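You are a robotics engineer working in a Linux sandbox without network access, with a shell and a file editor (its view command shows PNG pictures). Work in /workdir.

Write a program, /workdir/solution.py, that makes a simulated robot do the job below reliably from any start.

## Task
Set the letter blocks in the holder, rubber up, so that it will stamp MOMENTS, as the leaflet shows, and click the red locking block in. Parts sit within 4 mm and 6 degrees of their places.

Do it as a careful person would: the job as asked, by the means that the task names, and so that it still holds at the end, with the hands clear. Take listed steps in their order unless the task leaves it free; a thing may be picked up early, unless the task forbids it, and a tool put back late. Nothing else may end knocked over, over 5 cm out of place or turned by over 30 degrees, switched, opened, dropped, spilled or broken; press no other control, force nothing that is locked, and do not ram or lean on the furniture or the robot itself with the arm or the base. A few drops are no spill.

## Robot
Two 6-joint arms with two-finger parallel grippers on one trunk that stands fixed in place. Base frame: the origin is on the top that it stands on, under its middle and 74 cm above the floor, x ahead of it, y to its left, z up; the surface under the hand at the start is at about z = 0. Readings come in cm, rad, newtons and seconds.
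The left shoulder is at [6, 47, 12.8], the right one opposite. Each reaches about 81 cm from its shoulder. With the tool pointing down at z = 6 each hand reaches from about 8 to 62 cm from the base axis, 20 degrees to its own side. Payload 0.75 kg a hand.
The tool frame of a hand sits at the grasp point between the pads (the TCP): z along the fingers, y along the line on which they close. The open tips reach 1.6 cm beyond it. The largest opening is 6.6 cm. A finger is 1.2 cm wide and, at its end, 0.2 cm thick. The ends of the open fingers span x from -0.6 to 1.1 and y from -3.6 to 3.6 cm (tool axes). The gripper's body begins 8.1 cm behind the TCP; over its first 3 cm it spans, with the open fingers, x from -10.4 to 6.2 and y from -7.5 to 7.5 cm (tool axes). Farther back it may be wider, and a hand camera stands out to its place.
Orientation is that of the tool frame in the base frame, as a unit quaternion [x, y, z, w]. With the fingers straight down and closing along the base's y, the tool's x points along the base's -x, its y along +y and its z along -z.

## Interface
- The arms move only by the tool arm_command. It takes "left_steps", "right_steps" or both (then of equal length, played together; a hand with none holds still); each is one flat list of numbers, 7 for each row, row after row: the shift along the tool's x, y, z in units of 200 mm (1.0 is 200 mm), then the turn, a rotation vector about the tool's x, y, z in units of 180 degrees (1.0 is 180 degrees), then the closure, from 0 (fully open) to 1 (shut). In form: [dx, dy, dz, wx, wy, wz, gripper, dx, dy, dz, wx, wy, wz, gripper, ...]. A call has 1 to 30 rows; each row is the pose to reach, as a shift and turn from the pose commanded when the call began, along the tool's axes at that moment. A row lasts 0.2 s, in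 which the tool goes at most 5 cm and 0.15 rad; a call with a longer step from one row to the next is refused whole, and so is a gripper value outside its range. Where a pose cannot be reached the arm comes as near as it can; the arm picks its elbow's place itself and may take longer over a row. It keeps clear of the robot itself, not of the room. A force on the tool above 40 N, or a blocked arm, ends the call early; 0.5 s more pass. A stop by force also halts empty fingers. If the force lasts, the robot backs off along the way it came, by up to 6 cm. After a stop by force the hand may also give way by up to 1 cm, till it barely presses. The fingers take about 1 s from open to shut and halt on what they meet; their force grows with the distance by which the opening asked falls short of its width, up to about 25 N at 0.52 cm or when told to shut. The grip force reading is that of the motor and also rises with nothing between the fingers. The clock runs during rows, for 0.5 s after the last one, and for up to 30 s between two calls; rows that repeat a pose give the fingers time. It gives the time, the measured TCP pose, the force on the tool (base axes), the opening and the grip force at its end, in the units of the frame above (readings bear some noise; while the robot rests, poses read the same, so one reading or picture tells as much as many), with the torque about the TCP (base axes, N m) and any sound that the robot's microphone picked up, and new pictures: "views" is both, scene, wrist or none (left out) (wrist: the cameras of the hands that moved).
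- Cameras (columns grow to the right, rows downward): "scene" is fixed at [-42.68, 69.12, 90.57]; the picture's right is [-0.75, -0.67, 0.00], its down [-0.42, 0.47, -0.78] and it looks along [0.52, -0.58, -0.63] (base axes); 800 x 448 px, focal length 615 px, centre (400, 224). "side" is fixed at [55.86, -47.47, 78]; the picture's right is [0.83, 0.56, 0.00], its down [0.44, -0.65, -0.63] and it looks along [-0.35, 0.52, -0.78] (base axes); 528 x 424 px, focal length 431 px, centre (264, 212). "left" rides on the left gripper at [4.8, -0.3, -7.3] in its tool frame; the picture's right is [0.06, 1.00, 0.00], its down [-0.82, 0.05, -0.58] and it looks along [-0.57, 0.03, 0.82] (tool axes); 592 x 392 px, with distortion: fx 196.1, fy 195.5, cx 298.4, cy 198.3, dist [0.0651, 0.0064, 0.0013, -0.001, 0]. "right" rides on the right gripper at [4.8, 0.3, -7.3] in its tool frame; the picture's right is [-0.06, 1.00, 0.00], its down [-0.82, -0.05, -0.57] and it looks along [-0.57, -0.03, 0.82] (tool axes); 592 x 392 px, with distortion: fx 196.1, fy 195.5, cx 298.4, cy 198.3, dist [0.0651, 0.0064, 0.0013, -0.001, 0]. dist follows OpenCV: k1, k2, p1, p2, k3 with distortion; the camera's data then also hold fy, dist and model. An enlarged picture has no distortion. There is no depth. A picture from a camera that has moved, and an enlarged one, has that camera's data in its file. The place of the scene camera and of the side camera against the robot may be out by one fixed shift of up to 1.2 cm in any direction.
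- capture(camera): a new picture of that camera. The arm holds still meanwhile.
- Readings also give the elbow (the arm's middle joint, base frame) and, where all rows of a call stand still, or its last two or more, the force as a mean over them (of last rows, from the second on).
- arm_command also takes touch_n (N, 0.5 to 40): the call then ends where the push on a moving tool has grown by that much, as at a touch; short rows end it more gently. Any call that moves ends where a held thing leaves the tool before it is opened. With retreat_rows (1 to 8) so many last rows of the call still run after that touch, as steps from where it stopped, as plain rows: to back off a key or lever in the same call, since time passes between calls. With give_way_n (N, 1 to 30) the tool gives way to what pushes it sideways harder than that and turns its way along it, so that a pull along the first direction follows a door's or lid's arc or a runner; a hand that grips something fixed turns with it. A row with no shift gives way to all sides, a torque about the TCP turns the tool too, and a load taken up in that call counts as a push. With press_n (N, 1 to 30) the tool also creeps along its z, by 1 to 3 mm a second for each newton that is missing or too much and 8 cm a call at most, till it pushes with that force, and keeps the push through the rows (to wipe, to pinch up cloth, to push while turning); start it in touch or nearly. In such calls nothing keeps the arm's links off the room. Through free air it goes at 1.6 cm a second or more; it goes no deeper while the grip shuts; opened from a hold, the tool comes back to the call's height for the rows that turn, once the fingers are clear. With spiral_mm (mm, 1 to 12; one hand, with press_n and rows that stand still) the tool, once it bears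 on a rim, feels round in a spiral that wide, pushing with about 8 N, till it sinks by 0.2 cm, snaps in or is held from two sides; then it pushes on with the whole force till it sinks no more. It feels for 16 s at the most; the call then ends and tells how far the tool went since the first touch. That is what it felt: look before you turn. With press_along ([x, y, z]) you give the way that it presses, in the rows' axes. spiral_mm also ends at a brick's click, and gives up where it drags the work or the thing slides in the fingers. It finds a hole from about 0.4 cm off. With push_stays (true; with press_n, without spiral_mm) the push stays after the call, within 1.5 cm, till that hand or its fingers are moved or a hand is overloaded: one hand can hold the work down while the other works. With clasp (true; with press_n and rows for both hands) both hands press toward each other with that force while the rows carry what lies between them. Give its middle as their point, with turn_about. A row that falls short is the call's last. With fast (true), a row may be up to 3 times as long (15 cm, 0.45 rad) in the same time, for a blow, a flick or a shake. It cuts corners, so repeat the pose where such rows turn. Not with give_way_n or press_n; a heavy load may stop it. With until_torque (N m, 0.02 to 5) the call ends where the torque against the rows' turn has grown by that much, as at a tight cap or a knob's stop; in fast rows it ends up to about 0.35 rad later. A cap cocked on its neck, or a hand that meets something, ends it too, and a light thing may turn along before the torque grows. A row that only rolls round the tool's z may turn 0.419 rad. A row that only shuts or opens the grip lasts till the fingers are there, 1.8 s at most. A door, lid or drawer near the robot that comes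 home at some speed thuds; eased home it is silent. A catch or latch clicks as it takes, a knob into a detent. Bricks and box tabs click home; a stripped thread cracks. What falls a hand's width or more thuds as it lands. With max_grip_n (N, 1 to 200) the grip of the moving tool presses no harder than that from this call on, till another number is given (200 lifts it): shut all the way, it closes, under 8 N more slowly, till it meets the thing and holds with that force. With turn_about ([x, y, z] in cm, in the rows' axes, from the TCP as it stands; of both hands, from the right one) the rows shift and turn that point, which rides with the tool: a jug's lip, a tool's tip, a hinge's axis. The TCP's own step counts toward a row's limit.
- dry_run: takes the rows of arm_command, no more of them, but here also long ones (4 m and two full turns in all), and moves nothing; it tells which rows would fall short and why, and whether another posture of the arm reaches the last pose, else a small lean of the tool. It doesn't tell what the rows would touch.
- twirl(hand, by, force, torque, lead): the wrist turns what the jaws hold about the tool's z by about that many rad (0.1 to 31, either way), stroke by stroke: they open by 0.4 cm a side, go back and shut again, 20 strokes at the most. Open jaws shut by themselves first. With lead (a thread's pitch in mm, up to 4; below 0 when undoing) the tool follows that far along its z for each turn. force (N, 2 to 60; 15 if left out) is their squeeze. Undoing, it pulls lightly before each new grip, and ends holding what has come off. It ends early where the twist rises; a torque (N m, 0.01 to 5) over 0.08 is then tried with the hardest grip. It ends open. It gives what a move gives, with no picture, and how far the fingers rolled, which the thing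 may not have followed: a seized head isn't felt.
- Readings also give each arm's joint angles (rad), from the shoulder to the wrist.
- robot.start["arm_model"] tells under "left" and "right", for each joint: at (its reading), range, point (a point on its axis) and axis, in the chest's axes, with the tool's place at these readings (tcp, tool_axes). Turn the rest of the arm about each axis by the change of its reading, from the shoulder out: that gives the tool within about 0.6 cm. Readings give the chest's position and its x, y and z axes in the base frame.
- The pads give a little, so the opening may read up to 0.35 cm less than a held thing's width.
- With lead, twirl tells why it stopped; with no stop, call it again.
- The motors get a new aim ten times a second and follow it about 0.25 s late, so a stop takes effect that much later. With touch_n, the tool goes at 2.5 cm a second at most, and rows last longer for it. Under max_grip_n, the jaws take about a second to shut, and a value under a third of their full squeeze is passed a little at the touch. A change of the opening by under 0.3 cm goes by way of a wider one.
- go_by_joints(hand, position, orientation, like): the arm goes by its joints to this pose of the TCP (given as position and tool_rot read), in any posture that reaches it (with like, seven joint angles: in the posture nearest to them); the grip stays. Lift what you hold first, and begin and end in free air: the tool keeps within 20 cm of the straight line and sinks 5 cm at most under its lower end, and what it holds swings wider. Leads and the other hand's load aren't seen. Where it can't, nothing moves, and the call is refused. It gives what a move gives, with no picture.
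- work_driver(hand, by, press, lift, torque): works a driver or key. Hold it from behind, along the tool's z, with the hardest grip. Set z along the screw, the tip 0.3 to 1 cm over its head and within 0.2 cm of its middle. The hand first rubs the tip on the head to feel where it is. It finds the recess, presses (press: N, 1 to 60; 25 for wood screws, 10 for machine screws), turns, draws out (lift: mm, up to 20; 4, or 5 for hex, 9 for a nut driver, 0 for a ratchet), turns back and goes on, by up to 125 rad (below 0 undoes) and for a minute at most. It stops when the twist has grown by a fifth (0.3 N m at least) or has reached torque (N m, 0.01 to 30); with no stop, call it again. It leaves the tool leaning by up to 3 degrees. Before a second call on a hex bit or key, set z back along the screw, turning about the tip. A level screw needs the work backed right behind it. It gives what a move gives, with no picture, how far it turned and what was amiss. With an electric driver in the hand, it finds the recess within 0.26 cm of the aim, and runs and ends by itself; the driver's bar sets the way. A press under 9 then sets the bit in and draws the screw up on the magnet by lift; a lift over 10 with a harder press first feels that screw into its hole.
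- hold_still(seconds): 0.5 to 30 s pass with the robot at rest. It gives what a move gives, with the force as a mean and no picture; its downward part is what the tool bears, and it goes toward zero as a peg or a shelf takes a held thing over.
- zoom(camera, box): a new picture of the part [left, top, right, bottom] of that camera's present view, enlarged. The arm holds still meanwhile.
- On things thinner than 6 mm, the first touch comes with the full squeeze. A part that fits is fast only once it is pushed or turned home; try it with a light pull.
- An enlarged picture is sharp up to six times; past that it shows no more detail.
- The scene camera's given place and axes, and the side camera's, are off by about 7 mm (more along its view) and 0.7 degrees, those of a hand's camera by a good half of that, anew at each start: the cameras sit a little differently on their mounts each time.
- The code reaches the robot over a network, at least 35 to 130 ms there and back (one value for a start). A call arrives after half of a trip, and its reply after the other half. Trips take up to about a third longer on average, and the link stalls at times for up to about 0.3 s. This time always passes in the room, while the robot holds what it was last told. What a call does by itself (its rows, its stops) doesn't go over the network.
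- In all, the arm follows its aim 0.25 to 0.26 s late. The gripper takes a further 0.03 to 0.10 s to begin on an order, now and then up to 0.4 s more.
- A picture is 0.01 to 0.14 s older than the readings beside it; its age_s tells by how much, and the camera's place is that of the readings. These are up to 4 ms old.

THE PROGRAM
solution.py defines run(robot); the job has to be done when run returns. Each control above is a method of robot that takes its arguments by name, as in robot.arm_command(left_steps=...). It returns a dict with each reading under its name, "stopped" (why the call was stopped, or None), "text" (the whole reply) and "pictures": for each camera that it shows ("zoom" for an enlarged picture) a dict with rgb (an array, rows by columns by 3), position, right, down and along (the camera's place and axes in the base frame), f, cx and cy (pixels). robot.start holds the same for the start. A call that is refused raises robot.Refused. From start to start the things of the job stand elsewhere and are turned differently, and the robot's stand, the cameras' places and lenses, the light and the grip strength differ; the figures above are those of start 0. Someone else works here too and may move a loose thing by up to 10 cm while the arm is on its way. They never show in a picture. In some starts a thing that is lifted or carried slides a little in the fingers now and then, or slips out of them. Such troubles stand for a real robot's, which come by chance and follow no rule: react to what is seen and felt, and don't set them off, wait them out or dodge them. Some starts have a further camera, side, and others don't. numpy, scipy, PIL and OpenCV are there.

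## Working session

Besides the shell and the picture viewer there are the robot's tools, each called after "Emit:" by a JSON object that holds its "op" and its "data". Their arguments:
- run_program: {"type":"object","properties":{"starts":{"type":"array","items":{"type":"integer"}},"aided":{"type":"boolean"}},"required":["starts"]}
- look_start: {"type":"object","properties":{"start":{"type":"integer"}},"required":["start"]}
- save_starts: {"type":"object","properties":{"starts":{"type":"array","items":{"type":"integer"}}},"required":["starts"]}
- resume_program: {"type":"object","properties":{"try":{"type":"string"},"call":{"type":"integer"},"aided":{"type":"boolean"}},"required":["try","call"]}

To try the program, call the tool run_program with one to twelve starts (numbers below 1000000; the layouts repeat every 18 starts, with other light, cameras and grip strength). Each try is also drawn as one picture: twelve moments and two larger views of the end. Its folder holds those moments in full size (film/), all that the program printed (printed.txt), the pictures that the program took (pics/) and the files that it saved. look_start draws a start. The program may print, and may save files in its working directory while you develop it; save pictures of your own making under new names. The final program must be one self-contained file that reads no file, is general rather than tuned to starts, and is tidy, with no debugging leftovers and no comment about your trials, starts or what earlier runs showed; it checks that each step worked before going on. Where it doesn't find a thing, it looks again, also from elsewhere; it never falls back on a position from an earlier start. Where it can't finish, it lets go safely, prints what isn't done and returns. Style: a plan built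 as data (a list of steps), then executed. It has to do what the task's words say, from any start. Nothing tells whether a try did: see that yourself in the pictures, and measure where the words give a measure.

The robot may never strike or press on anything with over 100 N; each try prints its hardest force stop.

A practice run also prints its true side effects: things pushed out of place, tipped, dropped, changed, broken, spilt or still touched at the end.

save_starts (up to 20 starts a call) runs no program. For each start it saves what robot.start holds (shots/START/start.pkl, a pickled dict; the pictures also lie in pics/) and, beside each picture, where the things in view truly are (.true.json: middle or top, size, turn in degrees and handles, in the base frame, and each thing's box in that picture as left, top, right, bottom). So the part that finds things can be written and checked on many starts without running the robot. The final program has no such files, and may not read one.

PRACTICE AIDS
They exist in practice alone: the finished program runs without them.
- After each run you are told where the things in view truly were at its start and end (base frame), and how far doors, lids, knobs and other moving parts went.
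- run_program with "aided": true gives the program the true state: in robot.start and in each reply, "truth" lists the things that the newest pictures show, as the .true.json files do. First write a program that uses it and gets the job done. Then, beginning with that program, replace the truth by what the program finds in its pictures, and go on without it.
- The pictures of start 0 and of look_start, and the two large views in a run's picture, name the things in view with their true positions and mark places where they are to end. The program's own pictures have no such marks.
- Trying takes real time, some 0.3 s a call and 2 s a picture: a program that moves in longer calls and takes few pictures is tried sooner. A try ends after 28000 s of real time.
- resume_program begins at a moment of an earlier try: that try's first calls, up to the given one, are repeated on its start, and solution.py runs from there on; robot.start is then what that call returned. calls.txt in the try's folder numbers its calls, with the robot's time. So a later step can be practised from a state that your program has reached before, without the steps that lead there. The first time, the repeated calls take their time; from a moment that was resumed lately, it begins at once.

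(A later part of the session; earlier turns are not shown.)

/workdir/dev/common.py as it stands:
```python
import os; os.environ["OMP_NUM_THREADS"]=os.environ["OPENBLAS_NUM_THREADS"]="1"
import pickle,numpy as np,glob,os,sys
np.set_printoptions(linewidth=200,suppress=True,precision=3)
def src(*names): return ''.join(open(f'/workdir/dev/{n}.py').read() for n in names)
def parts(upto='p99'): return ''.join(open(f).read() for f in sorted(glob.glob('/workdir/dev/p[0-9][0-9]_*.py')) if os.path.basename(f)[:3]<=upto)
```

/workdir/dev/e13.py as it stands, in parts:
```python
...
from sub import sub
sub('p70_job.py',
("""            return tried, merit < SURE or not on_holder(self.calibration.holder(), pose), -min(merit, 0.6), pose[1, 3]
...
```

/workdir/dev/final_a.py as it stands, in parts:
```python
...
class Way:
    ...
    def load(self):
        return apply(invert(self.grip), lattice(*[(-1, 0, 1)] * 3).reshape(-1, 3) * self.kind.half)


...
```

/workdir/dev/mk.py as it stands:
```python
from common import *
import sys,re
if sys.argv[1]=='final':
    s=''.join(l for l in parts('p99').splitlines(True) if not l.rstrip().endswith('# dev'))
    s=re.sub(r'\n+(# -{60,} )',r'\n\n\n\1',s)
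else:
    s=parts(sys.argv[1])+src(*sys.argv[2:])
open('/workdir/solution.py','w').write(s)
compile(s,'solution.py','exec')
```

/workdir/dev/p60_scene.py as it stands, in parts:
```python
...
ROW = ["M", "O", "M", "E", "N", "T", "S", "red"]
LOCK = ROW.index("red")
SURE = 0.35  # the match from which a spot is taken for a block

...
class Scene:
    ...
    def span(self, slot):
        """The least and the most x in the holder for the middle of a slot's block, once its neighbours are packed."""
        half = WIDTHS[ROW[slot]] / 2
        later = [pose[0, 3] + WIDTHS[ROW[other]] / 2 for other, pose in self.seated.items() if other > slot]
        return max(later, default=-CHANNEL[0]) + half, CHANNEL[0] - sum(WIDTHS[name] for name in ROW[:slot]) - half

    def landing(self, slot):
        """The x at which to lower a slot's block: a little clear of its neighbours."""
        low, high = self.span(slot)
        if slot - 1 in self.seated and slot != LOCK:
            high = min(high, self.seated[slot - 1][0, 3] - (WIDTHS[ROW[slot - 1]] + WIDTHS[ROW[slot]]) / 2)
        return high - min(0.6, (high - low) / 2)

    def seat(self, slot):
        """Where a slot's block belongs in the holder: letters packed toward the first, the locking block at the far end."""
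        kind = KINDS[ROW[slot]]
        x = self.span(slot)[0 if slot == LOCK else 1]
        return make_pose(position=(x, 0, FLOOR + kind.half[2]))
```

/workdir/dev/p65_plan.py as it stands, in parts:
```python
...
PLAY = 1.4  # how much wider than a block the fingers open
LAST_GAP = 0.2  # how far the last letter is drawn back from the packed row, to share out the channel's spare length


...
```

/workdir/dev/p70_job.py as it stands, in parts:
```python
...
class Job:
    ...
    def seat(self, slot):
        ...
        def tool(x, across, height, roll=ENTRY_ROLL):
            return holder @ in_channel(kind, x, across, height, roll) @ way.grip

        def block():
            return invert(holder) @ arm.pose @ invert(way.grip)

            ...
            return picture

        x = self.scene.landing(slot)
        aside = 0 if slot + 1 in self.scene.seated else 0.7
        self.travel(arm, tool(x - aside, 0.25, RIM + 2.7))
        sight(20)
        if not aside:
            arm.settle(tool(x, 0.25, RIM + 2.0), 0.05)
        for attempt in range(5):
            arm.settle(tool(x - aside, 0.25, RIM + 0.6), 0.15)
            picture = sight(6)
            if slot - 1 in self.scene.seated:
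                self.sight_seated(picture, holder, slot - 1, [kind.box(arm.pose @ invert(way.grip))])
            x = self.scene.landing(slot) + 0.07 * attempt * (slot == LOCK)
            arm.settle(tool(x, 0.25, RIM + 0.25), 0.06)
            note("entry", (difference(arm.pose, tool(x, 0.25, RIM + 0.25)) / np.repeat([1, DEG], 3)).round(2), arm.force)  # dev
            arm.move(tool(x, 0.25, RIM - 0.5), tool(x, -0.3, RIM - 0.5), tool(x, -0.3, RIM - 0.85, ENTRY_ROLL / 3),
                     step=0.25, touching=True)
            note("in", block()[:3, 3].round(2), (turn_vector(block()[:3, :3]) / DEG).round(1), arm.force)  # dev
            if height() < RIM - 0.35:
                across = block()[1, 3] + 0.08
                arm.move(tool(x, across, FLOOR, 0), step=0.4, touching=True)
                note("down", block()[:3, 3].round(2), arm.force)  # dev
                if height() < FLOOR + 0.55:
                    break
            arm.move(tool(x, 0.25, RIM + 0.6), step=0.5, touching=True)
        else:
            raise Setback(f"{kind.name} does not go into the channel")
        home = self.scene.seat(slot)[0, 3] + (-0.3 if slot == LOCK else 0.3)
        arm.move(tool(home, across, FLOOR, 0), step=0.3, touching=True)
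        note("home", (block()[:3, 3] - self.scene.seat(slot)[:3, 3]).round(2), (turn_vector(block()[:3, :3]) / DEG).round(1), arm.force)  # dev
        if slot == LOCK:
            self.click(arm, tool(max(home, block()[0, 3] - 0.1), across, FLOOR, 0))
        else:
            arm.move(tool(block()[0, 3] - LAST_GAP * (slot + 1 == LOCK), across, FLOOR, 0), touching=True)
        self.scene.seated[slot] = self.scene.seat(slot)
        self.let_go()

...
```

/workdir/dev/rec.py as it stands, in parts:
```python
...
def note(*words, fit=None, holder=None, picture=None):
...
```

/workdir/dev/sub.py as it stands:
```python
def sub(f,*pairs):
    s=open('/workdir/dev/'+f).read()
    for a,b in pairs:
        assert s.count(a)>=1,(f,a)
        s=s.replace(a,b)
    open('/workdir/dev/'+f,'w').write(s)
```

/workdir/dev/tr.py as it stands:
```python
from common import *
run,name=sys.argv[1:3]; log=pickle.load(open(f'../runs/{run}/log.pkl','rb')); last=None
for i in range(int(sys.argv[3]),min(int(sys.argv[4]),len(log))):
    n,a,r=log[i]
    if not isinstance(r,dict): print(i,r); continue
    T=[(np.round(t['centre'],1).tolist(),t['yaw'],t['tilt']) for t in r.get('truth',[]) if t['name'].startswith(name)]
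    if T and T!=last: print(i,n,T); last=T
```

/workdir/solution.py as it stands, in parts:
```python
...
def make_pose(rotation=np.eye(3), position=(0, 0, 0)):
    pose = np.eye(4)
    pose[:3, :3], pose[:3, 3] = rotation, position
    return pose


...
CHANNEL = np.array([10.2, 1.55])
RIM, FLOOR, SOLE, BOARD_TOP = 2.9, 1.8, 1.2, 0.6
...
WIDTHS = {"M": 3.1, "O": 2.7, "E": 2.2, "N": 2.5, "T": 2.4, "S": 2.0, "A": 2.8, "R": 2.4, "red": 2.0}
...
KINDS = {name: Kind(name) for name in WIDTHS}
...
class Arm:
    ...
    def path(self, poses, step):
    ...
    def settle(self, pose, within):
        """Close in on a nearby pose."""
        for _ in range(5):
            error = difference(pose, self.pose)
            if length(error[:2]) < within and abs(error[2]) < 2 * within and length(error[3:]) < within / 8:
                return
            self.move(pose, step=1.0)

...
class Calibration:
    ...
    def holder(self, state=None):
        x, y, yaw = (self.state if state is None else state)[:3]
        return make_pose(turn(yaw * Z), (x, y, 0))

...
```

```bash
cd /workdir/dev; cat > t_gap.py <<'EOF'
from common import *
for run in sys.argv[1:]:
    log=pickle.load(open(f'../runs/{run}/log.pkl','rb')); notes=open(f'../runs/{run}/notes.txt').read().splitlines()
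    first=[i for i,l in enumerate(notes) if ' way S ' in l][-1]
    c0=int(notes[first].split(']')[0][1:])
    print(run); last=None; H=None; out=[]
    for i in range(c0,len(log)):
        n,a,r=log[i]
        if not isinstance(r,dict): continue
        T={t['name'].split()[0]:t for t in r.get('truth',[])}
        if 'white' in T and 'orange' in T and abs(T['white']['centre'][2]-3.2)<0.15:
            row=(T['orange']['centre'][1],T['white']['centre'][1],T['red']['centre'][1] if 'red' in T and T['red']['centre'][2]>3 else None, T['letter']['centre'][1] if 'letter' in T else None)
            if row!=last: out.append(f"{i}:{row}"); last=row
    print('  ',*out)
    for l in notes[first:]:
        w=l.split()[1]
        if w in('home','entry','in','down') or l.split()[1:3] in(['seated','S'],['seated','red']): print('     ',l[:110])
EOF
timeout 300 python t_gap.py 024_start9 024_start10 024_start14 024_start16
```

```text
024_start9
   218:(3.5, 6.4, None, -1.1) 219:(3.5, 6.3, None, -1.1) 220:(3.4, 5.6, None, -1.1) 225:(3.4, 5.6, None, None) 226:(3.4, 5.6, None, -1.1) 230:(3.4, 5.6, None, None) 231:(3.4, 5.6, None, -1.1) 247:(3.4, 5.6, 20.1, -1.1) 248:(3.4, 5.6, 9.1, -1.1) 250:(3.4, 5.6, 8.8, -1.1) 252:(3.4, 5.6, 8.0, -1.1) 253:(3.4, 5.6, 8.1, -1.1) 255:(3.6, 5.9, 8.3, -0.9) 256:(3.6, 5.8, 8.3, -0.9) 259:(3.6, 5.8, 8.3, None) 260:(3.6, 5.8, 8.3, -0.9) 262:(3.6, 5.8, 8.3, None) 263:(3.6, 5.8, 8.3, -0.9) 267:(3.6, 5.8, 8.3, None)
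      [217] entry [ 0.06  0.06 -0.03  0.11  0.11  0.03] [ 0.4  1.1 -0.6]
      [218] in [-7.41 -0.02  3.44] [ 3.9 -0.1 -0.1] [ 0.4  1.8 -0.2]
      [219] down [-7.28  0.06  3.39] [-1.4  3.3  3.2]
      [220] home [0.21 0.1  0.27] [ 0.3  0.1 -0.1] [-1.5  5.6  4. ]
      [224] seated S 1.12 0.86 [0.06 0.04 0.19] [-0.7 -3.   0.2]
      [232] seated S 1.19 0.97 [0.05 0.08 0.03] [ 0.7  0.3 -0. ]
      [251] seated S 0.59 0.84 [0.16 0.05 0.09] [ 0.  -2.3  0.5]
      [252] entry [-0.02 -0.05  0.05 -0.1   0.01 -0.12] [ 0.4 -0.3  0.4]
      [253] in [-9.04 -0.01  3.5 ] [4.1 0.  0.3] [1.1 1.5 0.1]
      [254] down [-8.96  0.05  3.16] [-0.1  2.5  1. ]
      [255] home [0.03 0.03 0.1 ] [ 0.2 -0.3  0. ] [ 0.5 -4.5  2.2]
      [258] seated red 0.78 0.74 [-0.02  0.01  0.07] [-0.7  2.5  0.1]
      [266] seated red 0.7 0.74 [-0.01  0.04  0.08] [-0.1  0.9 -0.6]
      [266] seated S 0.43 0.89 [ 0.14 -0.01  0.01] [-0.5 -0.4  0. ]
024_start10
   228:(-1.5, 1.5, None, -6.1) 229:(-1.6, 0.7, None, -6.1) 230:(-1.5, 0.8, None, -6.1) 253:(-1.5, 0.8, 5.6, -6.1) 254:(-1.5, 0.8, 3.2, -6.1) 256:(-1.5, 0.8, 3.7, -6.1) 257:(-1.5, 0.8, 3.5, -6.1) 259:(-1.5, 0.8, 3.0, -6.1) 260:(-1.5, 0.8, 2.9, -6.1) 261:(-1.5, 0.8, 2.8, -6.1) 262:(-1.5, 0.7, 2.8, -6.1) 263:(-1.5, 0.7, 2.9, -6.1) 264:(-1.4, 0.9, 3.2, -5.9) 265:(-1.3, 0.9, 3.3, -5.9) 268:(-1.3, 0.9, 3.3, -5.8) 269:(-1.3, 0.9, 3.4, -5.8) 270:(-1.3, 1.0, 3.2, -5.8) 271:(-1.2, 1.0, 3.4, -5.8)
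      [226] entry [-0.05 -0.02 -0.1  -0.04  0.19  0.14] [ 0.   1.1 -1.5]
      [227] in [-7.61  0.01  3.66] [ 3.6 -0.2  0.4] [-0.1  1.2 -0.3]
      [228] down [-7.5   0.07  3.36] [-2.5  2.7 -0.5]
      [229] home [0.05 0.1  0.28] [ 0.3 -0.1  0.2] [-2.8  5.7 -0.6]
      [233] seated S 1.26 0.88 [-0.07 -0.03  0.21] [-0.   2.1 -0.2]
      [241] seated S 0.71 0.81 [-0.13 -0.03  0.04] [0.3 1.6 0.1]
      [258] seated S 1.27 0.83 [-0.03 -0.06  0.28] [ 0.3 -0.8  0. ]
      [261] entry [ 0.05 -0.01  0.08 -0.15  0.05 -0.03] [-0.7 -0.1 -1.2]
      [262] in [-8.94 -0.1   3.76] [ 3.7 -0.5  0.4] [ 0.7  0.7 -0.2]
      [263] down [-9.05  0.06  3.1 ] [0.2 0.6 0. ]
      [264] home [-0.18  0.07 -0.09] [ 0.2 -0.1  0.3] [ 3.2 -4.9  0.4]
      [275] seated red 0.75 0.79 [0.03 0.01 0.02] [-0.2  0.5 -0.1]
      [284] seated red 0.7 0.8 [0.02 0.01 0.05] [ 0.   0.7 -0.2]
      [284] seated S 0.49 0.9 [ 0.05 -0.05  0.07] [-0.8  0.1  0. ]
024_start14
   236:(-1.7, 1.1, None, -6.3) 237:(-1.9, 0.4, None, -6.3) 238:(-1.8, 0.5, None, -6.3) 239:(-1.8, 0.4, None, -6.3) 263:(-1.8, 0.4, 11.0, -6.3) 264:(-1.8, 0.4, 5.2, -6.3) 265:(-1.8, 0.4, 2.9, -6.3) 267:(-1.8, 0.4, 3.2, -6.3) 269:(-1.8, 0.4, 2.7, -6.3) 270:(-1.8, 0.4, 2.5, -6.3) 272:(-1.8, 0.4, 2.6, -6.3) 273:(-1.8, 0.4, 2.7, -6.3) 274:(-1.7, 0.5, 2.9, -6.3) 275:(-1.7, 0.5, 2.9, -6.2) 277:(-1.7, 0.5, 3.0, -6.2)
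      [234] entry [ 0.    0.02  0.02 -0.08  0.23  0.01] [-0.4  0.3 -1. ]
      [235] in [-7.67  0.    3.62] [3.6 0.2 0.2] [1.3 0.4 0.3]
      [236] down [-7.47  0.03  3.34] [-2.4  4.8 -1.1]
      [237] home [0.03 0.13 0.18] [-0.1  0.4  0.2] [0.3 0.8 4.1]
      [241] seated S 1.16 0.85 [0.04 0.05 0.2 ] [ 0.1  2.8 -0.2]
      [249] seated S 1.2 0.94 [0.02 0.05 0.04] [ 0.9  1.  -0.2]
      [268] seated S 1.25 0.81 [0.05 0.02 0.22] [ 0.5  1.7 -0.2]
      [271] entry [ 0.02 -0.01 -0.03 -0.05  0.11 -0.01] [-0.8  2.3 -0.8]
      [272] in [-9.12 -0.08  3.48] [ 3.6 -0.2  0.3] [ 0.3  3.3 -0.3]
      [273] down [-9.21  0.03  3.06] [-2.   4.8 -2.1]
      [274] home [-0.11 -0.01 -0.15] [ 0.2 -0.1  0.1] [ 2.6 -4.7  2.6]
      [279] seated red 0.7 0.79 [0.06 0.01 0.01] [-0.1 -0.8  0.3]
      [288] seated red 0.75 0.7 [-0.1  -0.04  0.18] [-1.  -0.6  0.3]
      [288] seated S 0.53 0.81 [0.08 0.03 0.09] [-0.4  0.1 -0. ]
024_start16
   247:(-1.5, 1.2, None, -6.1) 248:(-1.6, 0.6, None, -6.1) 249:(-1.6, 0.7, None, -6.1) 273:(-1.6, 0.7, 22.4, -6.1) 274:(-1.6, 0.7, 3.7, -6.1) 276:(-1.6, 0.7, 3.5, -6.1) 278:(-1.6, 0.7, 2.9, -6.1) 280:(-1.5, 0.7, 2.9, -6.1) 281:(-1.5, 0.7, 2.8, -6.1) 282:(-1.5, 0.8, 3.2, -6.0) 284:(-1.4, 0.8, 3.2, -6.0)
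      [245] entry [-0.01  0.02 -0.06 -0.02  0.06 -0.15] [-0.6  0.  -0.8]
      [246] in [-7.42 -0.18  3.52] [ 3.4 -0.1  0.2] [ 0.8 -0.9 -0.4]
      [247] down [-7.34 -0.11  3.35] [ 1.2 -0.1  1. ]
      [248] home [ 0.1  -0.06  0.25] [ 0.1  0.  -0.2] [-1.2  4.3  1.5]
      [252] seated S 1.17 0.82 [ 0.03 -0.01  0.24] [-0.6 -3.7  0.6]
      [259] seated S 0.66 0.79 [-0.09 -0.06  0.02] [-1.   0.2 -0.3]
      [277] seated S 0.6 0.81 [ 0.1  -0.02  0.14] [-0.5 -4.7  0.3]
      [279] entry [-0.04 -0.01 -0.08  0.04  0.03 -0.2 ] [ 0.3 -0.2 -0.1]
      [280] in [-8.92 -0.19  3.41] [ 3.6 -0.1  0. ] [ 1.7 -0.2  0.4]
      [281] down [-8.84 -0.1   3.2 ] [ 1.1 -2.7  1.6]
      [282] home [-0.05 -0.14  0.16] [ 0.1 -0.4 -0. ] [-0.8 -2.6  1.7]
      [287] seated red 0.83 0.7 [-0.    0.01  0.1 ] [-0.3 -1.6 -0.4]
      [295] seated red 0.73 0.72 [0.03 0.01 0.1 ] [-0.2 -1.  -0.2]
      [295] seated S 0.58 0.83 [ 0.09 -0.1   0.04] [-1.4 -0.2  0.2]
```

```bash
cd /workdir/dev; cat > t_gap2.py <<'EOF'
from common import *
import glob
rows=[]
for d in sorted(glob.glob('../runs/02[0-6]_*')):
    try: log=pickle.load(open(d+'/log.pkl','rb'))
    except Exception: continue
    best=None
    for n,a,r in log[::-1][:25]:
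        if not isinstance(r,dict): continue
        T=r.get('truth',[])
        B=sorted([t for t in T if 'block' in t['name'] and 3.05<t['centre'][2]<3.25],key=lambda t:t['centre'][1])
        H=[t for t in T if 'holder' in t['name']]
        if len(B)==8 and H: best=[t['centre'][1]-H[0]['centre'][1] for t in B]+[t['centre'][0]-H[0]['centre'][0] for t in B]; break
    if best: rows.append(best); print(d[8:],np.round(best[:8],1))
    del log
R=np.array(rows); print(len(R)); print('y',R[:,:8].mean(0).round(3)); print('pitch',np.diff(R[:,:8]).mean(0).round(3)); print('x',R[:,8:].mean(0).round(3))
EOF
timeout 550 python t_gap2.py; cat t_leaf.py | head -40
```

```text
020_start1 [-8.7 -5.8 -2.9 -0.2  2.1  4.5  6.7  9.2]
020_start13 [-8.7 -5.8 -2.9 -0.2  2.1  4.6  6.8  9.2]
020_start4 [-8.7 -5.8 -2.9 -0.2  2.1  4.6  6.8  9.2]
020_start5 [-8.7 -5.8 -2.9 -0.2  2.1  4.6  7.   9.2]
022_start0 [-8.7 -5.8 -2.9 -0.2  2.1  4.6  6.8  9.2]
022_start12 [-8.7 -5.8 -2.9 -0.2  2.1  4.5  6.8  9.2]
022_start15 [-8.6 -5.7 -2.8 -0.2  2.2  4.6  6.9  9.2]
022_start2 [-8.7 -5.8 -2.9 -0.2  2.1  4.6  6.8  9.2]
022_start6 [-8.7 -5.8 -2.9 -0.2  2.1  4.5  6.7  9.2]
024_start10 [-8.6 -5.7 -2.8 -0.2  2.2  4.6  6.8  9.2]
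024_start14 [-8.7 -5.8 -2.9 -0.2  2.1  4.5  6.7  9.2]
024_start16 [-8.7 -5.8 -2.9 -0.2  2.1  4.6  6.8  9.2]
024_start17 [-8.7 -5.8 -2.9 -0.2  2.1  4.5  6.7  9.2]
024_start7 [-8.7 -5.8 -2.9 -0.2  2.1  4.6  6.8  9.2]
024_start9 [-8.7 -5.8 -2.9 -0.2  2.1  4.5  6.7  9.2]
025_start119 [-8.7 -5.8 -2.9 -0.2  2.1  4.6  6.8  9.2]
026_start118 [-8.6 -5.7 -2.8 -0.2  2.2  4.6  6.8  9.2]
026_start143 [-8.7 -5.8 -2.9 -0.2  2.1  4.5  6.7  9.2]
18
y [-8.683 -5.783 -2.883 -0.2    2.117  4.561  6.783  9.2  ]
pitch [2.9   2.9   2.683 2.317 2.444 2.222 2.417]
x [-0.006  0.006  0.    -0.017  0.006 -0.011  0.006  0.   ]
import glob,cv2,json,numpy as np
from scipy.ndimage import map_coordinates as mc
F=sorted(glob.glob('../runs/021_start0/pics/*zoom.png'))
im=cv2.imread(F[0]).astype(float); g=im.mean(2)
m=(g<70).astype(np.uint8); m=cv2.morphologyEx(m,cv2.MORPH_CLOSE,np.ones((9,9)))
c=max((c for c in cv2.findContours(m,cv2.RETR_EXTERNAL,cv2.CHAIN_APPROX_NONE)[0] if cv2.boundingRect(c)[0]>3),key=cv2.contourArea)
q=cv2.approxPolyDP(c,8,True)[:,0].astype(float); print(q)
q=q[np.argsort(q[:,0])]; l=q[:2][np.argsort(q[:2,1])]; r=q[-2:][np.argsort(q[-2:,1])]; Q=[l[0],r[0],r[1],l[1]]
lines=[]
for a,b in zip(Q,Q[1:]+Q[:1]):
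    n=np.array([(b-a)[1],-(b-a)[0]])/np.linalg.norm(b-a); P=[]
    for s in np.linspace(.1,.9,40):
        t=np.arange(-4,4,.05); p=a+s*(b-a)+t[:,None]*n; v=mc(g,[p[:,1],p[:,0]],order=3)
        P.append(p[np.argmax(np.gradient(v))])
    vx,vy,x,y=cv2.fitLine(np.float32(P),cv2.DIST_HUBER,0,.01,.01)[:,0]; lines.append(np.cross([x,y,1],[x+vx,y+vy,1]))
C=np.array([np.cross(lines[i-1],lines[i]) for i in range(4)]); C=C[:,:2]/C[:,2:]
for w in (0.0,):
    S=200; H=cv2.getPerspectiveTransform(np.float32(C),np.float32([[0,0],[22.8*S,0],[22.8*S,5.5*S],[0,5.5*S]]))
    R=cv2.warpPerspective(im,H,(int(22.8*S),int(5.5*S)),flags=cv2.INTER_CUBIC)
    v=np.r_[R[int(1.38*S):int(1.5*S)],R[int(4.0*S):int(4.12*S)]].max(2).mean(0); v=cv2.GaussianBlur(v[None],(0,0),3)[0]
    print('minima',[round(i/S-11.4,3) for i in range(8,len(v)-8) if v[i]==v[max(0,i-40):i+40].min() and v[max(0,i-40):i+40].max()-v[i]>8])
    v=R[:,int(1.35*S):int(1.45*S)].max(2).mean(1); print('across',[round(i/S-2.75,3) for i in range(8,len(v)-8) if v[i]==v[max(0,i-40):i+40].min()], 'aspect',np.linalg.norm(C[1]-C[0])/np.linalg.norm(C[3]-C[0]))
cv2.imwrite('../v/a.png',np.clip(cv2.resize(R,None,fx=.32,fy=.32,interpolation=cv2.INTER_AREA)*1.8,0,255))
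```

```bash
cd /workdir/dev; cat > e15.py <<'EOF'
import sys
sys.path.insert(0,'/workdir/dev')
from sub import sub
sub('p60_scene.py',
("""SURE = 0.35""","""PACKED = 4  # so many letters are pushed up to the first end; the others share out the channel's spare length
SPARE = 2 * CHANNEL[0] - sum(WIDTHS[name] for name in ROW)
SURE = 0.35"""),
('''        """The x at which to lower a slot's block: a little clear of its neighbours."""
        low, high = self.span(slot)
        if slot - 1 in self.seated and slot != LOCK:
''','''        """The x at which to lower a slot's block: a letter clear of its neighbours, the locking block by the end wall."""
        low, high = self.span(slot)
        if slot - 1 in self.seated:
'''),
("""        return high - min(0.6, (high - low) / 2)
""","""        return low if slot == LOCK else high - min(0.6, (high - low) / 2)
"""),
('''        """Where a slot's block belongs in the holder: letters packed toward the first, the locking block at the far end."""
        kind = KINDS[ROW[slot]]
        x = self.span(slot)[0 if slot == LOCK else 1]
        return make_pose(position=(x, 0, FLOOR + kind.half[2]))
''','''        """Where a slot's block belongs in the holder."""
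        share = 0 if slot < PACKED else slot / LOCK
        return make_pose(position=(self.span(slot)[1] - share * SPARE, 0, FLOOR + KINDS[ROW[slot]].half[2]))
'''))
sub('p65_plan.py',("""LAST_GAP = 0.2  # how far the last letter is drawn back from the packed row, to share out the channel's spare length
""",""))
sub('p70_job.py',
("for attempt in range(5):\n            arm.settle(tool(x - aside","for attempt in range(6):\n            arm.settle(tool(x - aside"),
("+ 0.07 * attempt * (slot == LOCK)","+ 0.08 * attempt * (slot == LOCK)"),
("+ (-0.3 if slot == LOCK else 0.3)","+ (0.3 if slot < PACKED else -0.3 if slot == LOCK else 0)"),
("block()[0, 3] - LAST_GAP * (slot + 1 == LOCK), across","block()[0, 3], across"))
EOF
python e15.py; python mk.py p99 rec; grep -n "LAST_GAP" /workdir/solution.py
```

```text
(no output)
```

Emit:
{"op": "run_program", "data": {"starts": [3,8,11,13], "aided": true}}

```text
start 3: the program ran to its end; ended at 603 s after 292 calls; force stops 0; side effects: none; picture: runs/028_start3/film.png
truly, at the start (base frame, cm): pink letter block middle [18.2, -6.3, 2.0], turned -47.0 degrees; yellow letter block middle [10.7, 27.8, 1.4], turned -21.0 degrees; pink letter block middle [28.9, 27.6, 1.7], turned -44.0 degrees; green letter block middle [42.7, -21.0, 2.0], turned 61.0 degrees; blue letter block middle [15.1, 6.2, 1.7], turned -91.0 degrees; orange letter block middle [27.9, 9.9, 2.0], turned -106.0 degrees; white letter block middle [41.7, 11.9, 2.0], turned 167.0 degrees; red locking block middle [41.2, -1.6, 1.9], turned 116.0 degrees; letter stamp holder middle [25.5, -6.0, 1.8], turned -90.0 degrees; purple letter block middle [36.0, -2.5, 2.0], turned -95.0 degrees; blue project board middle [30.0, -6.0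, 0.7], turned -90.0 degrees; grey letter block middle [30.0, -26.0, 2.0], turned -78.0 degrees; title stamp leaflet middle [58.2, -5.2, 13.3], turned -89.0 degrees
truly, at the end (base frame, cm): pink letter block middle [25.4, -14.8, 3.2], turned -90.0 degrees; yellow letter block middle [25.4, -11.9, 3.2], turned 90.0 degrees; pink letter block middle [25.4, -9.0, 3.2], turned -90.0 degrees; green letter block middle [25.4, -6.2, 3.2], turned -90.0 degrees; blue letter block middle [25.4, -3.8, 3.2], turned -90.0 degrees; orange letter block middle [25.4, -1.4, 3.2], turned -90.0 degrees; white letter block middle [25.4, 0.8, 3.2], turned -90.0 degrees; red locking block middle [25.4, 3.1, 3.1], turned 90.0 degrees; grey letter block middle [30.0, -26.0, 2.0], turned -78.0 degrees; folded cream baby top middle [40.2, 68.6, 3.4], turned -89.0 degrees; folded blue baby top middle [40.4, 68.8, 1.4], turned -91.0 degrees; cream keepsake tray middle [40.2, 69.0, 1.3], turned -90.0 degrees; green twine spool middle [61.5, 49.0, 2.5], turned 90.0 degrees; pink twine spool middle [62.5, -60.0, 2.5], turned 90.0 degrees; letter stamp holder middle [25.4, -6.1, 1.8], turned -90.0 degrees; blue project board middle [30.0, -6.0, 0.7], turned -90.0 degrees
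[292] Done: the row stamps MOMENTS and is locked.
sounds: 280:snap

start 8: the program ran to its end; ended at 649 s after 311 calls; force stops 0; side effects: none; picture: runs/028_start8/film.png
truly, at the start (base frame, cm): pink letter block middle [32.7, -34.9, 1.7], turned -38.0 degrees; yellow letter block middle [31.3, 1.7, 2.0], turned -82.0 degrees; pink letter block middle [14.6, 9.6, 1.7], turned 66.0 degrees; green letter block middle [9.6, -27.3, 1.4], turned -150.0 degrees; blue letter block middle [24.0, 15.5, 2.0], turned -173.0 degrees; orange letter block middle [35.2, 25.1, 2.0], turned -71.0 degrees; white letter block middle [41.3, -8.0, 2.0], turned 99.0 degrees; red locking block middle [39.5, 8.7, 1.9], turned -70.0 degrees; purple letter block middle [36.0, 2.5, 2.0], turned -95.0 degrees; blue project board middle [30.0, -1.0, 0.7], turned -90.0 degrees; letter stamp holder middle [25.5, -1.0, 1.8], turned -90.0 degrees; grey letter block middle [30.0, -21.0, 2.0], turned -78.0 degrees; title stamp leaflet middle [58.2, -8.0, 13.3], turned -90.0 degrees
truly, at the end (base frame, cm): pink letter block middle [25.4, -9.5, 3.2], turned -90.0 degrees; yellow letter block middle [25.3, -6.6, 3.2], turned 90.0 degrees; pink letter block middle [25.4, -3.7, 3.2], turned -90.0 degrees; green letter block middle [25.4, -0.9, 3.2], turned -90.0 degrees; blue letter block middle [25.4, 1.6, 3.2], turned 90.0 degrees; orange letter block middle [25.4, 4.0, 3.2], turned -90.0 degrees; white letter block middle [25.3, 6.2, 3.2], turned -90.0 degrees; red locking block middle [25.3, 8.4, 3.1], turned -90.0 degrees; grey letter block middle [29.9, -20.9, 2.0], turned -78.0 degrees; folded cream baby top middle [40.2, 73.6, 3.4], turned -89.0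 degrees; folded blue baby top middle [40.4, 73.8, 1.4], turned -91.0 degrees; cream keepsake tray middle [40.2, 74.0, 1.3], turned -90.0 degrees; green twine spool middle [61.5, 54.0, 2.5], turned 90.0 degrees; pink twine spool middle [62.5, -55.0, 2.5], turned 90.0 degrees
[311] Done: the row stamps MOMENTS and is locked.
sounds: 297:snap

start 11: the program ran to its end; ended at 738 s after 355 calls; force stops 0; side effects: none; picture: runs/028_start11/film.png
truly, at the start (base frame, cm): pink letter block middle [40.1, -16.6, 2.0], turned 51.0 degrees; yellow letter block middle [26.5, -21.5, 2.0], turned -174.0 degrees; pink letter block middle [18.0, 3.5, 2.0], turned 157.0 degrees; green letter block middle [7.6, -16.9, 1.4], turned 84.0 degrees; blue letter block middle [43.2, -4.6, 2.0], turned 63.0 degrees; orange letter block middle [25.7, 9.6, 2.0], turned 29.0 degrees; white letter block middle [15.4, -6.4, 1.8], turned 122.0 degrees; red locking block middle [18.3, 17.7, 1.9], turned 147.0 degrees; purple letter block middle [36.0, -2.5, 2.0], turned -95.0 degrees; blue project board middle [30.0, -6.0, 0.7], turned -90.0 degrees; letter stamp holder middle [25.5, -6.0, 1.8], turned -90.0 degrees; grey letter block middle [30.0, -26.0, 2.0], turned -78.0 degrees; title stamp leaflet middle [58.0, -6.0, 13.3], turned -90.0 degrees
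truly, at the end (base frame, cm): pink letter block middle [25.4, -14.6, 3.2], turned -90.0 degrees; yellow letter block middle [25.4, -11.7, 3.2], turned 90.0 degrees; pink letter block middle [25.4, -8.8, 3.2], turned -90.0 degrees; green letter block middle [25.4, -6.1, 3.2], turned -90.0 degrees; blue letter block middle [25.3, -3.6, 3.2], turned 90.0 degrees; orange letter block middle [25.3, -1.1, 3.2], turned -90.0 degrees; white letter block middle [25.3, 1.1, 3.2], turned -90.0 degrees; red locking block middle [25.4, 3.3, 3.1], turned -90.0 degrees; grey letter block middle [30.0, -26.0, 2.0], turned -78.0 degrees; folded cream baby top middle [40.2, 68.6, 3.4], turned -89.0 degrees; folded blue baby top middle [40.4, 68.8, 1.4], turned -91.0 degrees; cream keepsake tray middle [40.2, 69.0, 1.3], turned -90.0 degrees; green twine spool middle [61.5, 49.0, 2.5], turned 90.0 degrees; pink twine spool middle [62.5, -60.0, 2.5], turned 90.0 degrees; letter stamp holder middle [25.4, -5.9, 1.8], turned -90.0 degrees; blue project board middle [30.0, -6.0, 0.7], turned -90.0 degrees
[32] set M in slot 1: M is no longer where it was
[273] click the red locking block in: red has slid in the fingers
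[355] Done: the row stamps MOMENTS and is locked.
sounds: 341:snap

start 13: the program ran to its end; ended at 675 s after 315 calls; force stops 0; side effects: none; picture: runs/028_start13/film.png
truly, at the start (base frame, cm): pink letter block middle [29.5, 13.4, 2.0], turned 83.0 degrees; yellow letter block middle [34.8, -21.3, 2.0], turned 107.0 degrees; pink letter block middle [24.2, 37.6, 1.4], turned -148.0 degrees; green letter block middle [43.2, -20.3, 2.0], turned 86.0 degrees; blue letter block middle [42.5, 16.5, 2.0], turned 124.0 degrees; orange letter block middle [22.0, -35.5, 1.2], turned 65.0 degrees; white letter block middle [32.3, -40.6, 1.4], turned -30.0 degrees; red locking block middle [42.5, -8.5, 1.9], turned 41.0 degrees; purple letter block middle [36.0, 2.5, 2.0], turned -95.0 degrees; grey letter block middle [30.0, -21.0, 2.0], turned -78.0 degrees; blue project board middle [30.0, -1.0, 0.7], turned -90.0 degrees; letter stamp holder middle [25.5, -1.0, 1.8], turned -90.0 degrees; title stamp leaflet middle [58.0, -1.0, 13.3], turned -90.0 degrees
truly, at the end (base frame, cm): pink letter block middle [25.5, -9.8, 3.2], turned -90.0 degrees; yellow letter block middle [25.4, -6.9, 3.2], turned 90.0 degrees; pink letter block middle [25.5, -4.0, 3.2], turned -90.0 degrees; green letter block middle [25.4, -1.3, 3.2], turned -90.0 degrees; blue letter block middle [25.4, 1.2, 3.2], turned 89.0 degrees; orange letter block middle [25.4, 3.6, 3.2], turned -91.0 degrees; white letter block middle [25.4, 5.8, 3.2], turned -91.0 degrees; red locking block middle [25.4, 8.1, 3.1], turned 89.0 degrees; grey letter block middle [30.0, -21.0, 2.0], turned -78.0 degrees; folded cream baby top middle [40.2, 73.6, 3.4], turned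 -89.0 degrees; folded blue baby top middle [40.4, 73.8, 1.4], turned -91.0 degrees; cream keepsake tray middle [40.2, 74.0, 1.3], turned -90.0 degrees; green twine spool middle [61.5, 54.0, 2.5], turned 90.0 degrees; pink twine spool middle [62.5, -55.0, 2.5], turned 90.0 degrees
[315] Done: the row stamps MOMENTS and is locked.
sounds: 303:snap
```

```bash
cd /workdir/dev; timeout 300 python t_gap.py 028_start3 028_start8 028_start13 | cut -c1-420; awk -F'[][]' '$2>=255 && $2<=300' ../runs/028_start11/notes.txt | cut -c1-170; python tr.py 028_start11 red 255 300
```

```text
028_start3
   241:(-1.1, 1.6, None, -6.1) 242:(-1.2, 1.0, None, -6.1) 243:(-1.3, 0.9, None, -6.1) 244:(-1.3, 1.0, None, -6.1) 266:(-1.3, 1.0, -2.2, -6.1) 267:(-1.3, 1.0, 3.7, -6.1) 269:(-1.3, 1.0, 3.6, -6.1) 270:(-1.3, 1.0, 3.5, -6.1) 272:(-1.3, 1.0, 3.0, -6.1) 273:(-1.4, 0.9, 3.1, -6.1) 275:(-1.4, 0.9, 2.9, -6.1) 276:(-1.4, 0.9, 3.0, -6.1) 277:(-1.4, 0.8, 2.9, -6.1) 278:(-1.4, 0.8, 3.0, -6.1) 279:(-1.4, 0.8, 3.1, -6.1) 280:(-1
      [239] entry [-0.05  0.02 -0.12  0.19  0.11  0.1 ] [ 0.1 -0.6  0. ]
      [240] in [-7.79 -0.18  3.49] [3.5 0.2 0.2] [0.6 0.4 0.2]
      [241] down [-7.65 -0.09  3.35] [ 0.3 -1.6  0.1]
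      [242] home [ 0.07 -0.06  0.24] [ 0.2 -0.2  0.2] [ 1.8 -2.9  1.6]
      [246] seated S 1.22 0.86 [0.1  0.02 0.23] [-0.5 -3.5  0.4]
      [253] seated S 0.68 0.84 [ 0.05 -0.01  0.06] [-0.4  0.1  0.1]
      [271] seated S 0.94 0.75 [0.13 0.02 0.19] [0.2 1.9 0.5]
      [276] entry [-0.05  0.02  0.08 -0.14 -0.03  0.37] [-1.1 -2.  -1.4]
      [277] in [-9.15 -0.14  3.41] [ 3.2 -0.1  0.1] [ 0.  -2.4 -2.4]
      [278] down [-9.3  -0.07  3.18] [1.3 3.9 0.9]
      [279] home [-0.13 -0.09  0.15] [-0.1 -0.2  0. ] [-0.7 -2.8 -0.1]
      [284] seated red 0.44 0.87 [ 0.04  0.   -0.01] [-0.6 -0.   0.3]
      [291] seated red 0.62 0.8 [0.08 0.   0.04] [-0.5  0.7 -0.8]
      [291] seated S 0.56 0.87 [ 0.32 -0.    0.08] [-0.8  0.2  0.5]
028_start8
   254:(4.0, 6.8, None, -1.1) 255:(4.0, 6.3, None, -1.1) 264:(4.0, 6.3, None, None) 265:(4.0, 6.3, None, -1.1) 280:(4.0, 6.3, 9.2, -1.1) 281:(4.0, 6.3, 8.0, -1.1) 283:(4.0, 6.3, 8.7, -1.1) 285:(3.8, 6.0, 8.0, -1.1) 287:(3.7, 5.9, 8.1, -1.1) 288:(3.8, 6.0, 8.2, -1.0) 289:(3.9, 6.1, 8.3, -0.9) 295:(3.9, 6.1, 8.4, -0.9) 296:(3.9, 6.1, 8.3, -0.9) 297:(4.0, 6.2, 8.3, -0.8) 299:(4.0, 6.2, 8.4, -0.8) 303:(4.0, 6.2, 8.4, Non
      [252] entry [-0.01  0.03 -0.11  0.03  0.15  0.26] [1.2 5.4 0.7]
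      [253] in [-7.71 -0.05  3.45] [ 3.6  0.1 -0.4] [3.9 5.9 0.1]
      [254] down [-7.76  0.01  3.34] [-0.1  0.5  0.2]
      [255] home [-0.08 -0.02  0.24] [0.2 0.3 0.1] [2.  3.9 0.4]
      [259] seated S 1.08 0.85 [-0.28 -0.03  0.15] [ 0.2  2.9 -0. ]
      [266] seated S 0.91 0.85 [-0.26 -0.04  0.13] [-0.9 -1.4 -0.5]
      [284] seated S 1.19 0.8 [-0.3  -0.03  0.19] [ 0.1  2.6 -0. ]
      [285] entry [ 0.    0.01  0.1  -0.06  0.14 -0.16] [-0.8  1.7 -1.5]
      [286] in [-9.12 -0.14  3.75] [ 3.8 -0.4  0.3] [ 2.1 -1.6  2. ]
      [287] down [-9.25  0.03  3.24] [ 0.1  2.  -1.4]
      [288] home [-0.1   0.03  0.18] [ 0.4 -0.3  0.3] [ 0.   0.  -1.5]
      [301] seated red 0.56 0.83 [0.07 0.02 0.06] [ 0.4 -0.2 -0.2]
      [310] seated red 0.5 0.8 [-0.01  0.02  0.07] [-1.   0.3 -0.2]
      [310] seated S 0.65 0.87 [0.12 0.04 0.16] [-0.8 -0.4 -0.1]
028_start13
   268:(3.8, 6.1, None, -1.1) 270:(3.8, 6.2, None, -1.1) 277:(3.8, 6.2, None, None) 278:(3.8, 6.2, None, -1.1) 280:(3.8, 6.2, None, None) 281:(3.8, 6.2, None, -1.1) 290:(3.8, 6.2, -9.3, -1.1) 291:(3.8, 6.2, 8.5, -1.1) 293:(3.8, 6.2, 8.6, -1.1) 295:(3.8, 6.2, 8.7, -1.1) 297:(3.7, 5.9, 8.0, -1.1) 300:(3.6, 5.8, 7.9, -1.1) 301:(3.6, 5.8, 8.0, -1.1) 302:(3.7, 5.9, 8.2, -1.0) 303:(3.7, 5.9, 8.1, -1.0) 304:(3.6, 5.8, 8.1, 
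      [265] entry [ 0.07 -0.02  0.08  0.08 -0.06 -0.03] [-0.2 -2.  -1.2]
      [266] in [-7.74 -0.18  3.69] [ 3.8  0.3 -0.1] [ 1.9  5.4 -0.4]
      [267] down [-7.79 -0.13  3.49] [ 1.6  4.  -0.5]
      [268] home [-0.09 -0.12  0.25] [ 0.3  0.1 -0.1] [-0.8 -2.3 -1.1]
      [272] seated S 1.02 0.83 [-0.12 -0.03  0.15] [ 0.1  2.9 -0.1]
      [279] seated S 0.86 0.84 [-0.11 -0.03  0.15] [-0.8 -1.5 -0.4]
      [296] seated S 0.8 0.68 [-0.1  -0.04  0.18] [0.4 2.5 0.2]
      [299] entry [ 0.02  0.03  0.07  0.09  0.01 -0.14] [ 0.5  2.5 -1.1]
      [300] in [-9.15 -0.15  3.52] [3.4 0.1 0.1] [0.9 0.6 0.7]
      [301] down [-9.27 -0.08  3.25] [-1.5 -0.8 -0.8]
      [302] home [-0.2  -0.02  0.15] [ 0.2 -0.1 -0. ] [-1.5 -5.5 -0.2]
      [307] seated red 0.43 0.84 [ 0.03 -0.   -0.01] [-1.1 -0.2 -0. ]
      [314] seated red 0.55 0.8 [0.08 0.01 0.06] [-0.4 -0.4 -1.2]
      [314] seated S 0.68 0.8 [ 0.29 -0.01  0.16] [-0.6 -0.6  0.2]
[256] holder 0.71 233 [ 0.01  0.02 -0.01] [ 0. -0. -0.]
[256] seated E 1.02 0.93 [ 0.1  -0.02  0.04] [-0.1  0.7  0.1]
[256] seated N 1.01 0.91 [-0.13 -0.04  0.01] [-0.1  1.   0.1]
[258] holder 0.76 185 [0. 0. 0.] [ 0. -0. -0.]
[258] seated T 0.88 0.82 [-0.01 -0.05  0.04] [-0.6 -0.1 -0. ]
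[258] seated S 0.66 0.9 [-0.23 -0.02  0.05] [-0.2  1.  -0. ]
[261] examine red left [18.4 17.5  1.9] [(red, 0.77, 0.69, 1, [0, 0, -1]), (red, 0.77, 0.69, 1, [0, 0, 1]), (red, 0.77, 0.69, 1, [0, 0, 1])]
[261] marks 0.89 4.48
[261] way red left 0.1 1 None
[263] follow 0.77 0.67 [0.59 0.15 0.16] [-0.7 -1.1 -0.1]
[267] follow 0.89 0.71 [ 0.1   0.02 -0.1 ] [1.3 1.3 0.5]
[269] follow 0.92 0.71 [0.01 0.02 0.01] [ 0.  -0.   0.1]
[270] took 2.89 [ 0.06 -0.04  0.12]
[273] holder 0.78 111 [-0. -0.  0.] [0. 0. 0.]
[273] grip 0.86 0.66 [ 0.01  0.03  0.65  0.23  1.37 -0.68]
[273] PRINT click the red locking block in: red has slid in the fingers
[277] grip 0.86 0.57 [ 0.13 -0.04 -0.22  0.23 -4.43  0.72]
255 arm_command [([18.3, 17.7, 1.9], 147.0, 0)]
271 arm_command [([18.4, 17.8, 7.5], 147.0, 1)]
272 arm_command [([25.3, 3.8, 6.6], -90.0, 10)]
274 arm_command [([25.0, 3.7, 6.9], -90.0, 10)]
275 arm_command [([19.4, -3.3, 8.8], -89.0, 3)]
276 arm_command [([19.4, -3.2, 4.5], -89.0, 3)]
278 arm_command [([19.3, -3.1, 2.5], -89.0, 3)]
279 arm_command [([19.4, -3.1, 1.9], -89.0, 3)]
280 arm_command [([19.4, -3.0, 1.9], -89.0, 0)]
```

```bash
cd /workdir/dev; python mk.py final; md5sum /workdir/solution.py; cp /workdir/solution.py final_b.py; grep -c "note(\|# dev" /workdir/solution.py
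```

```text
630d97350f8ebfe52f714a1c8ea4cb88  /workdir/solution.py
0
```

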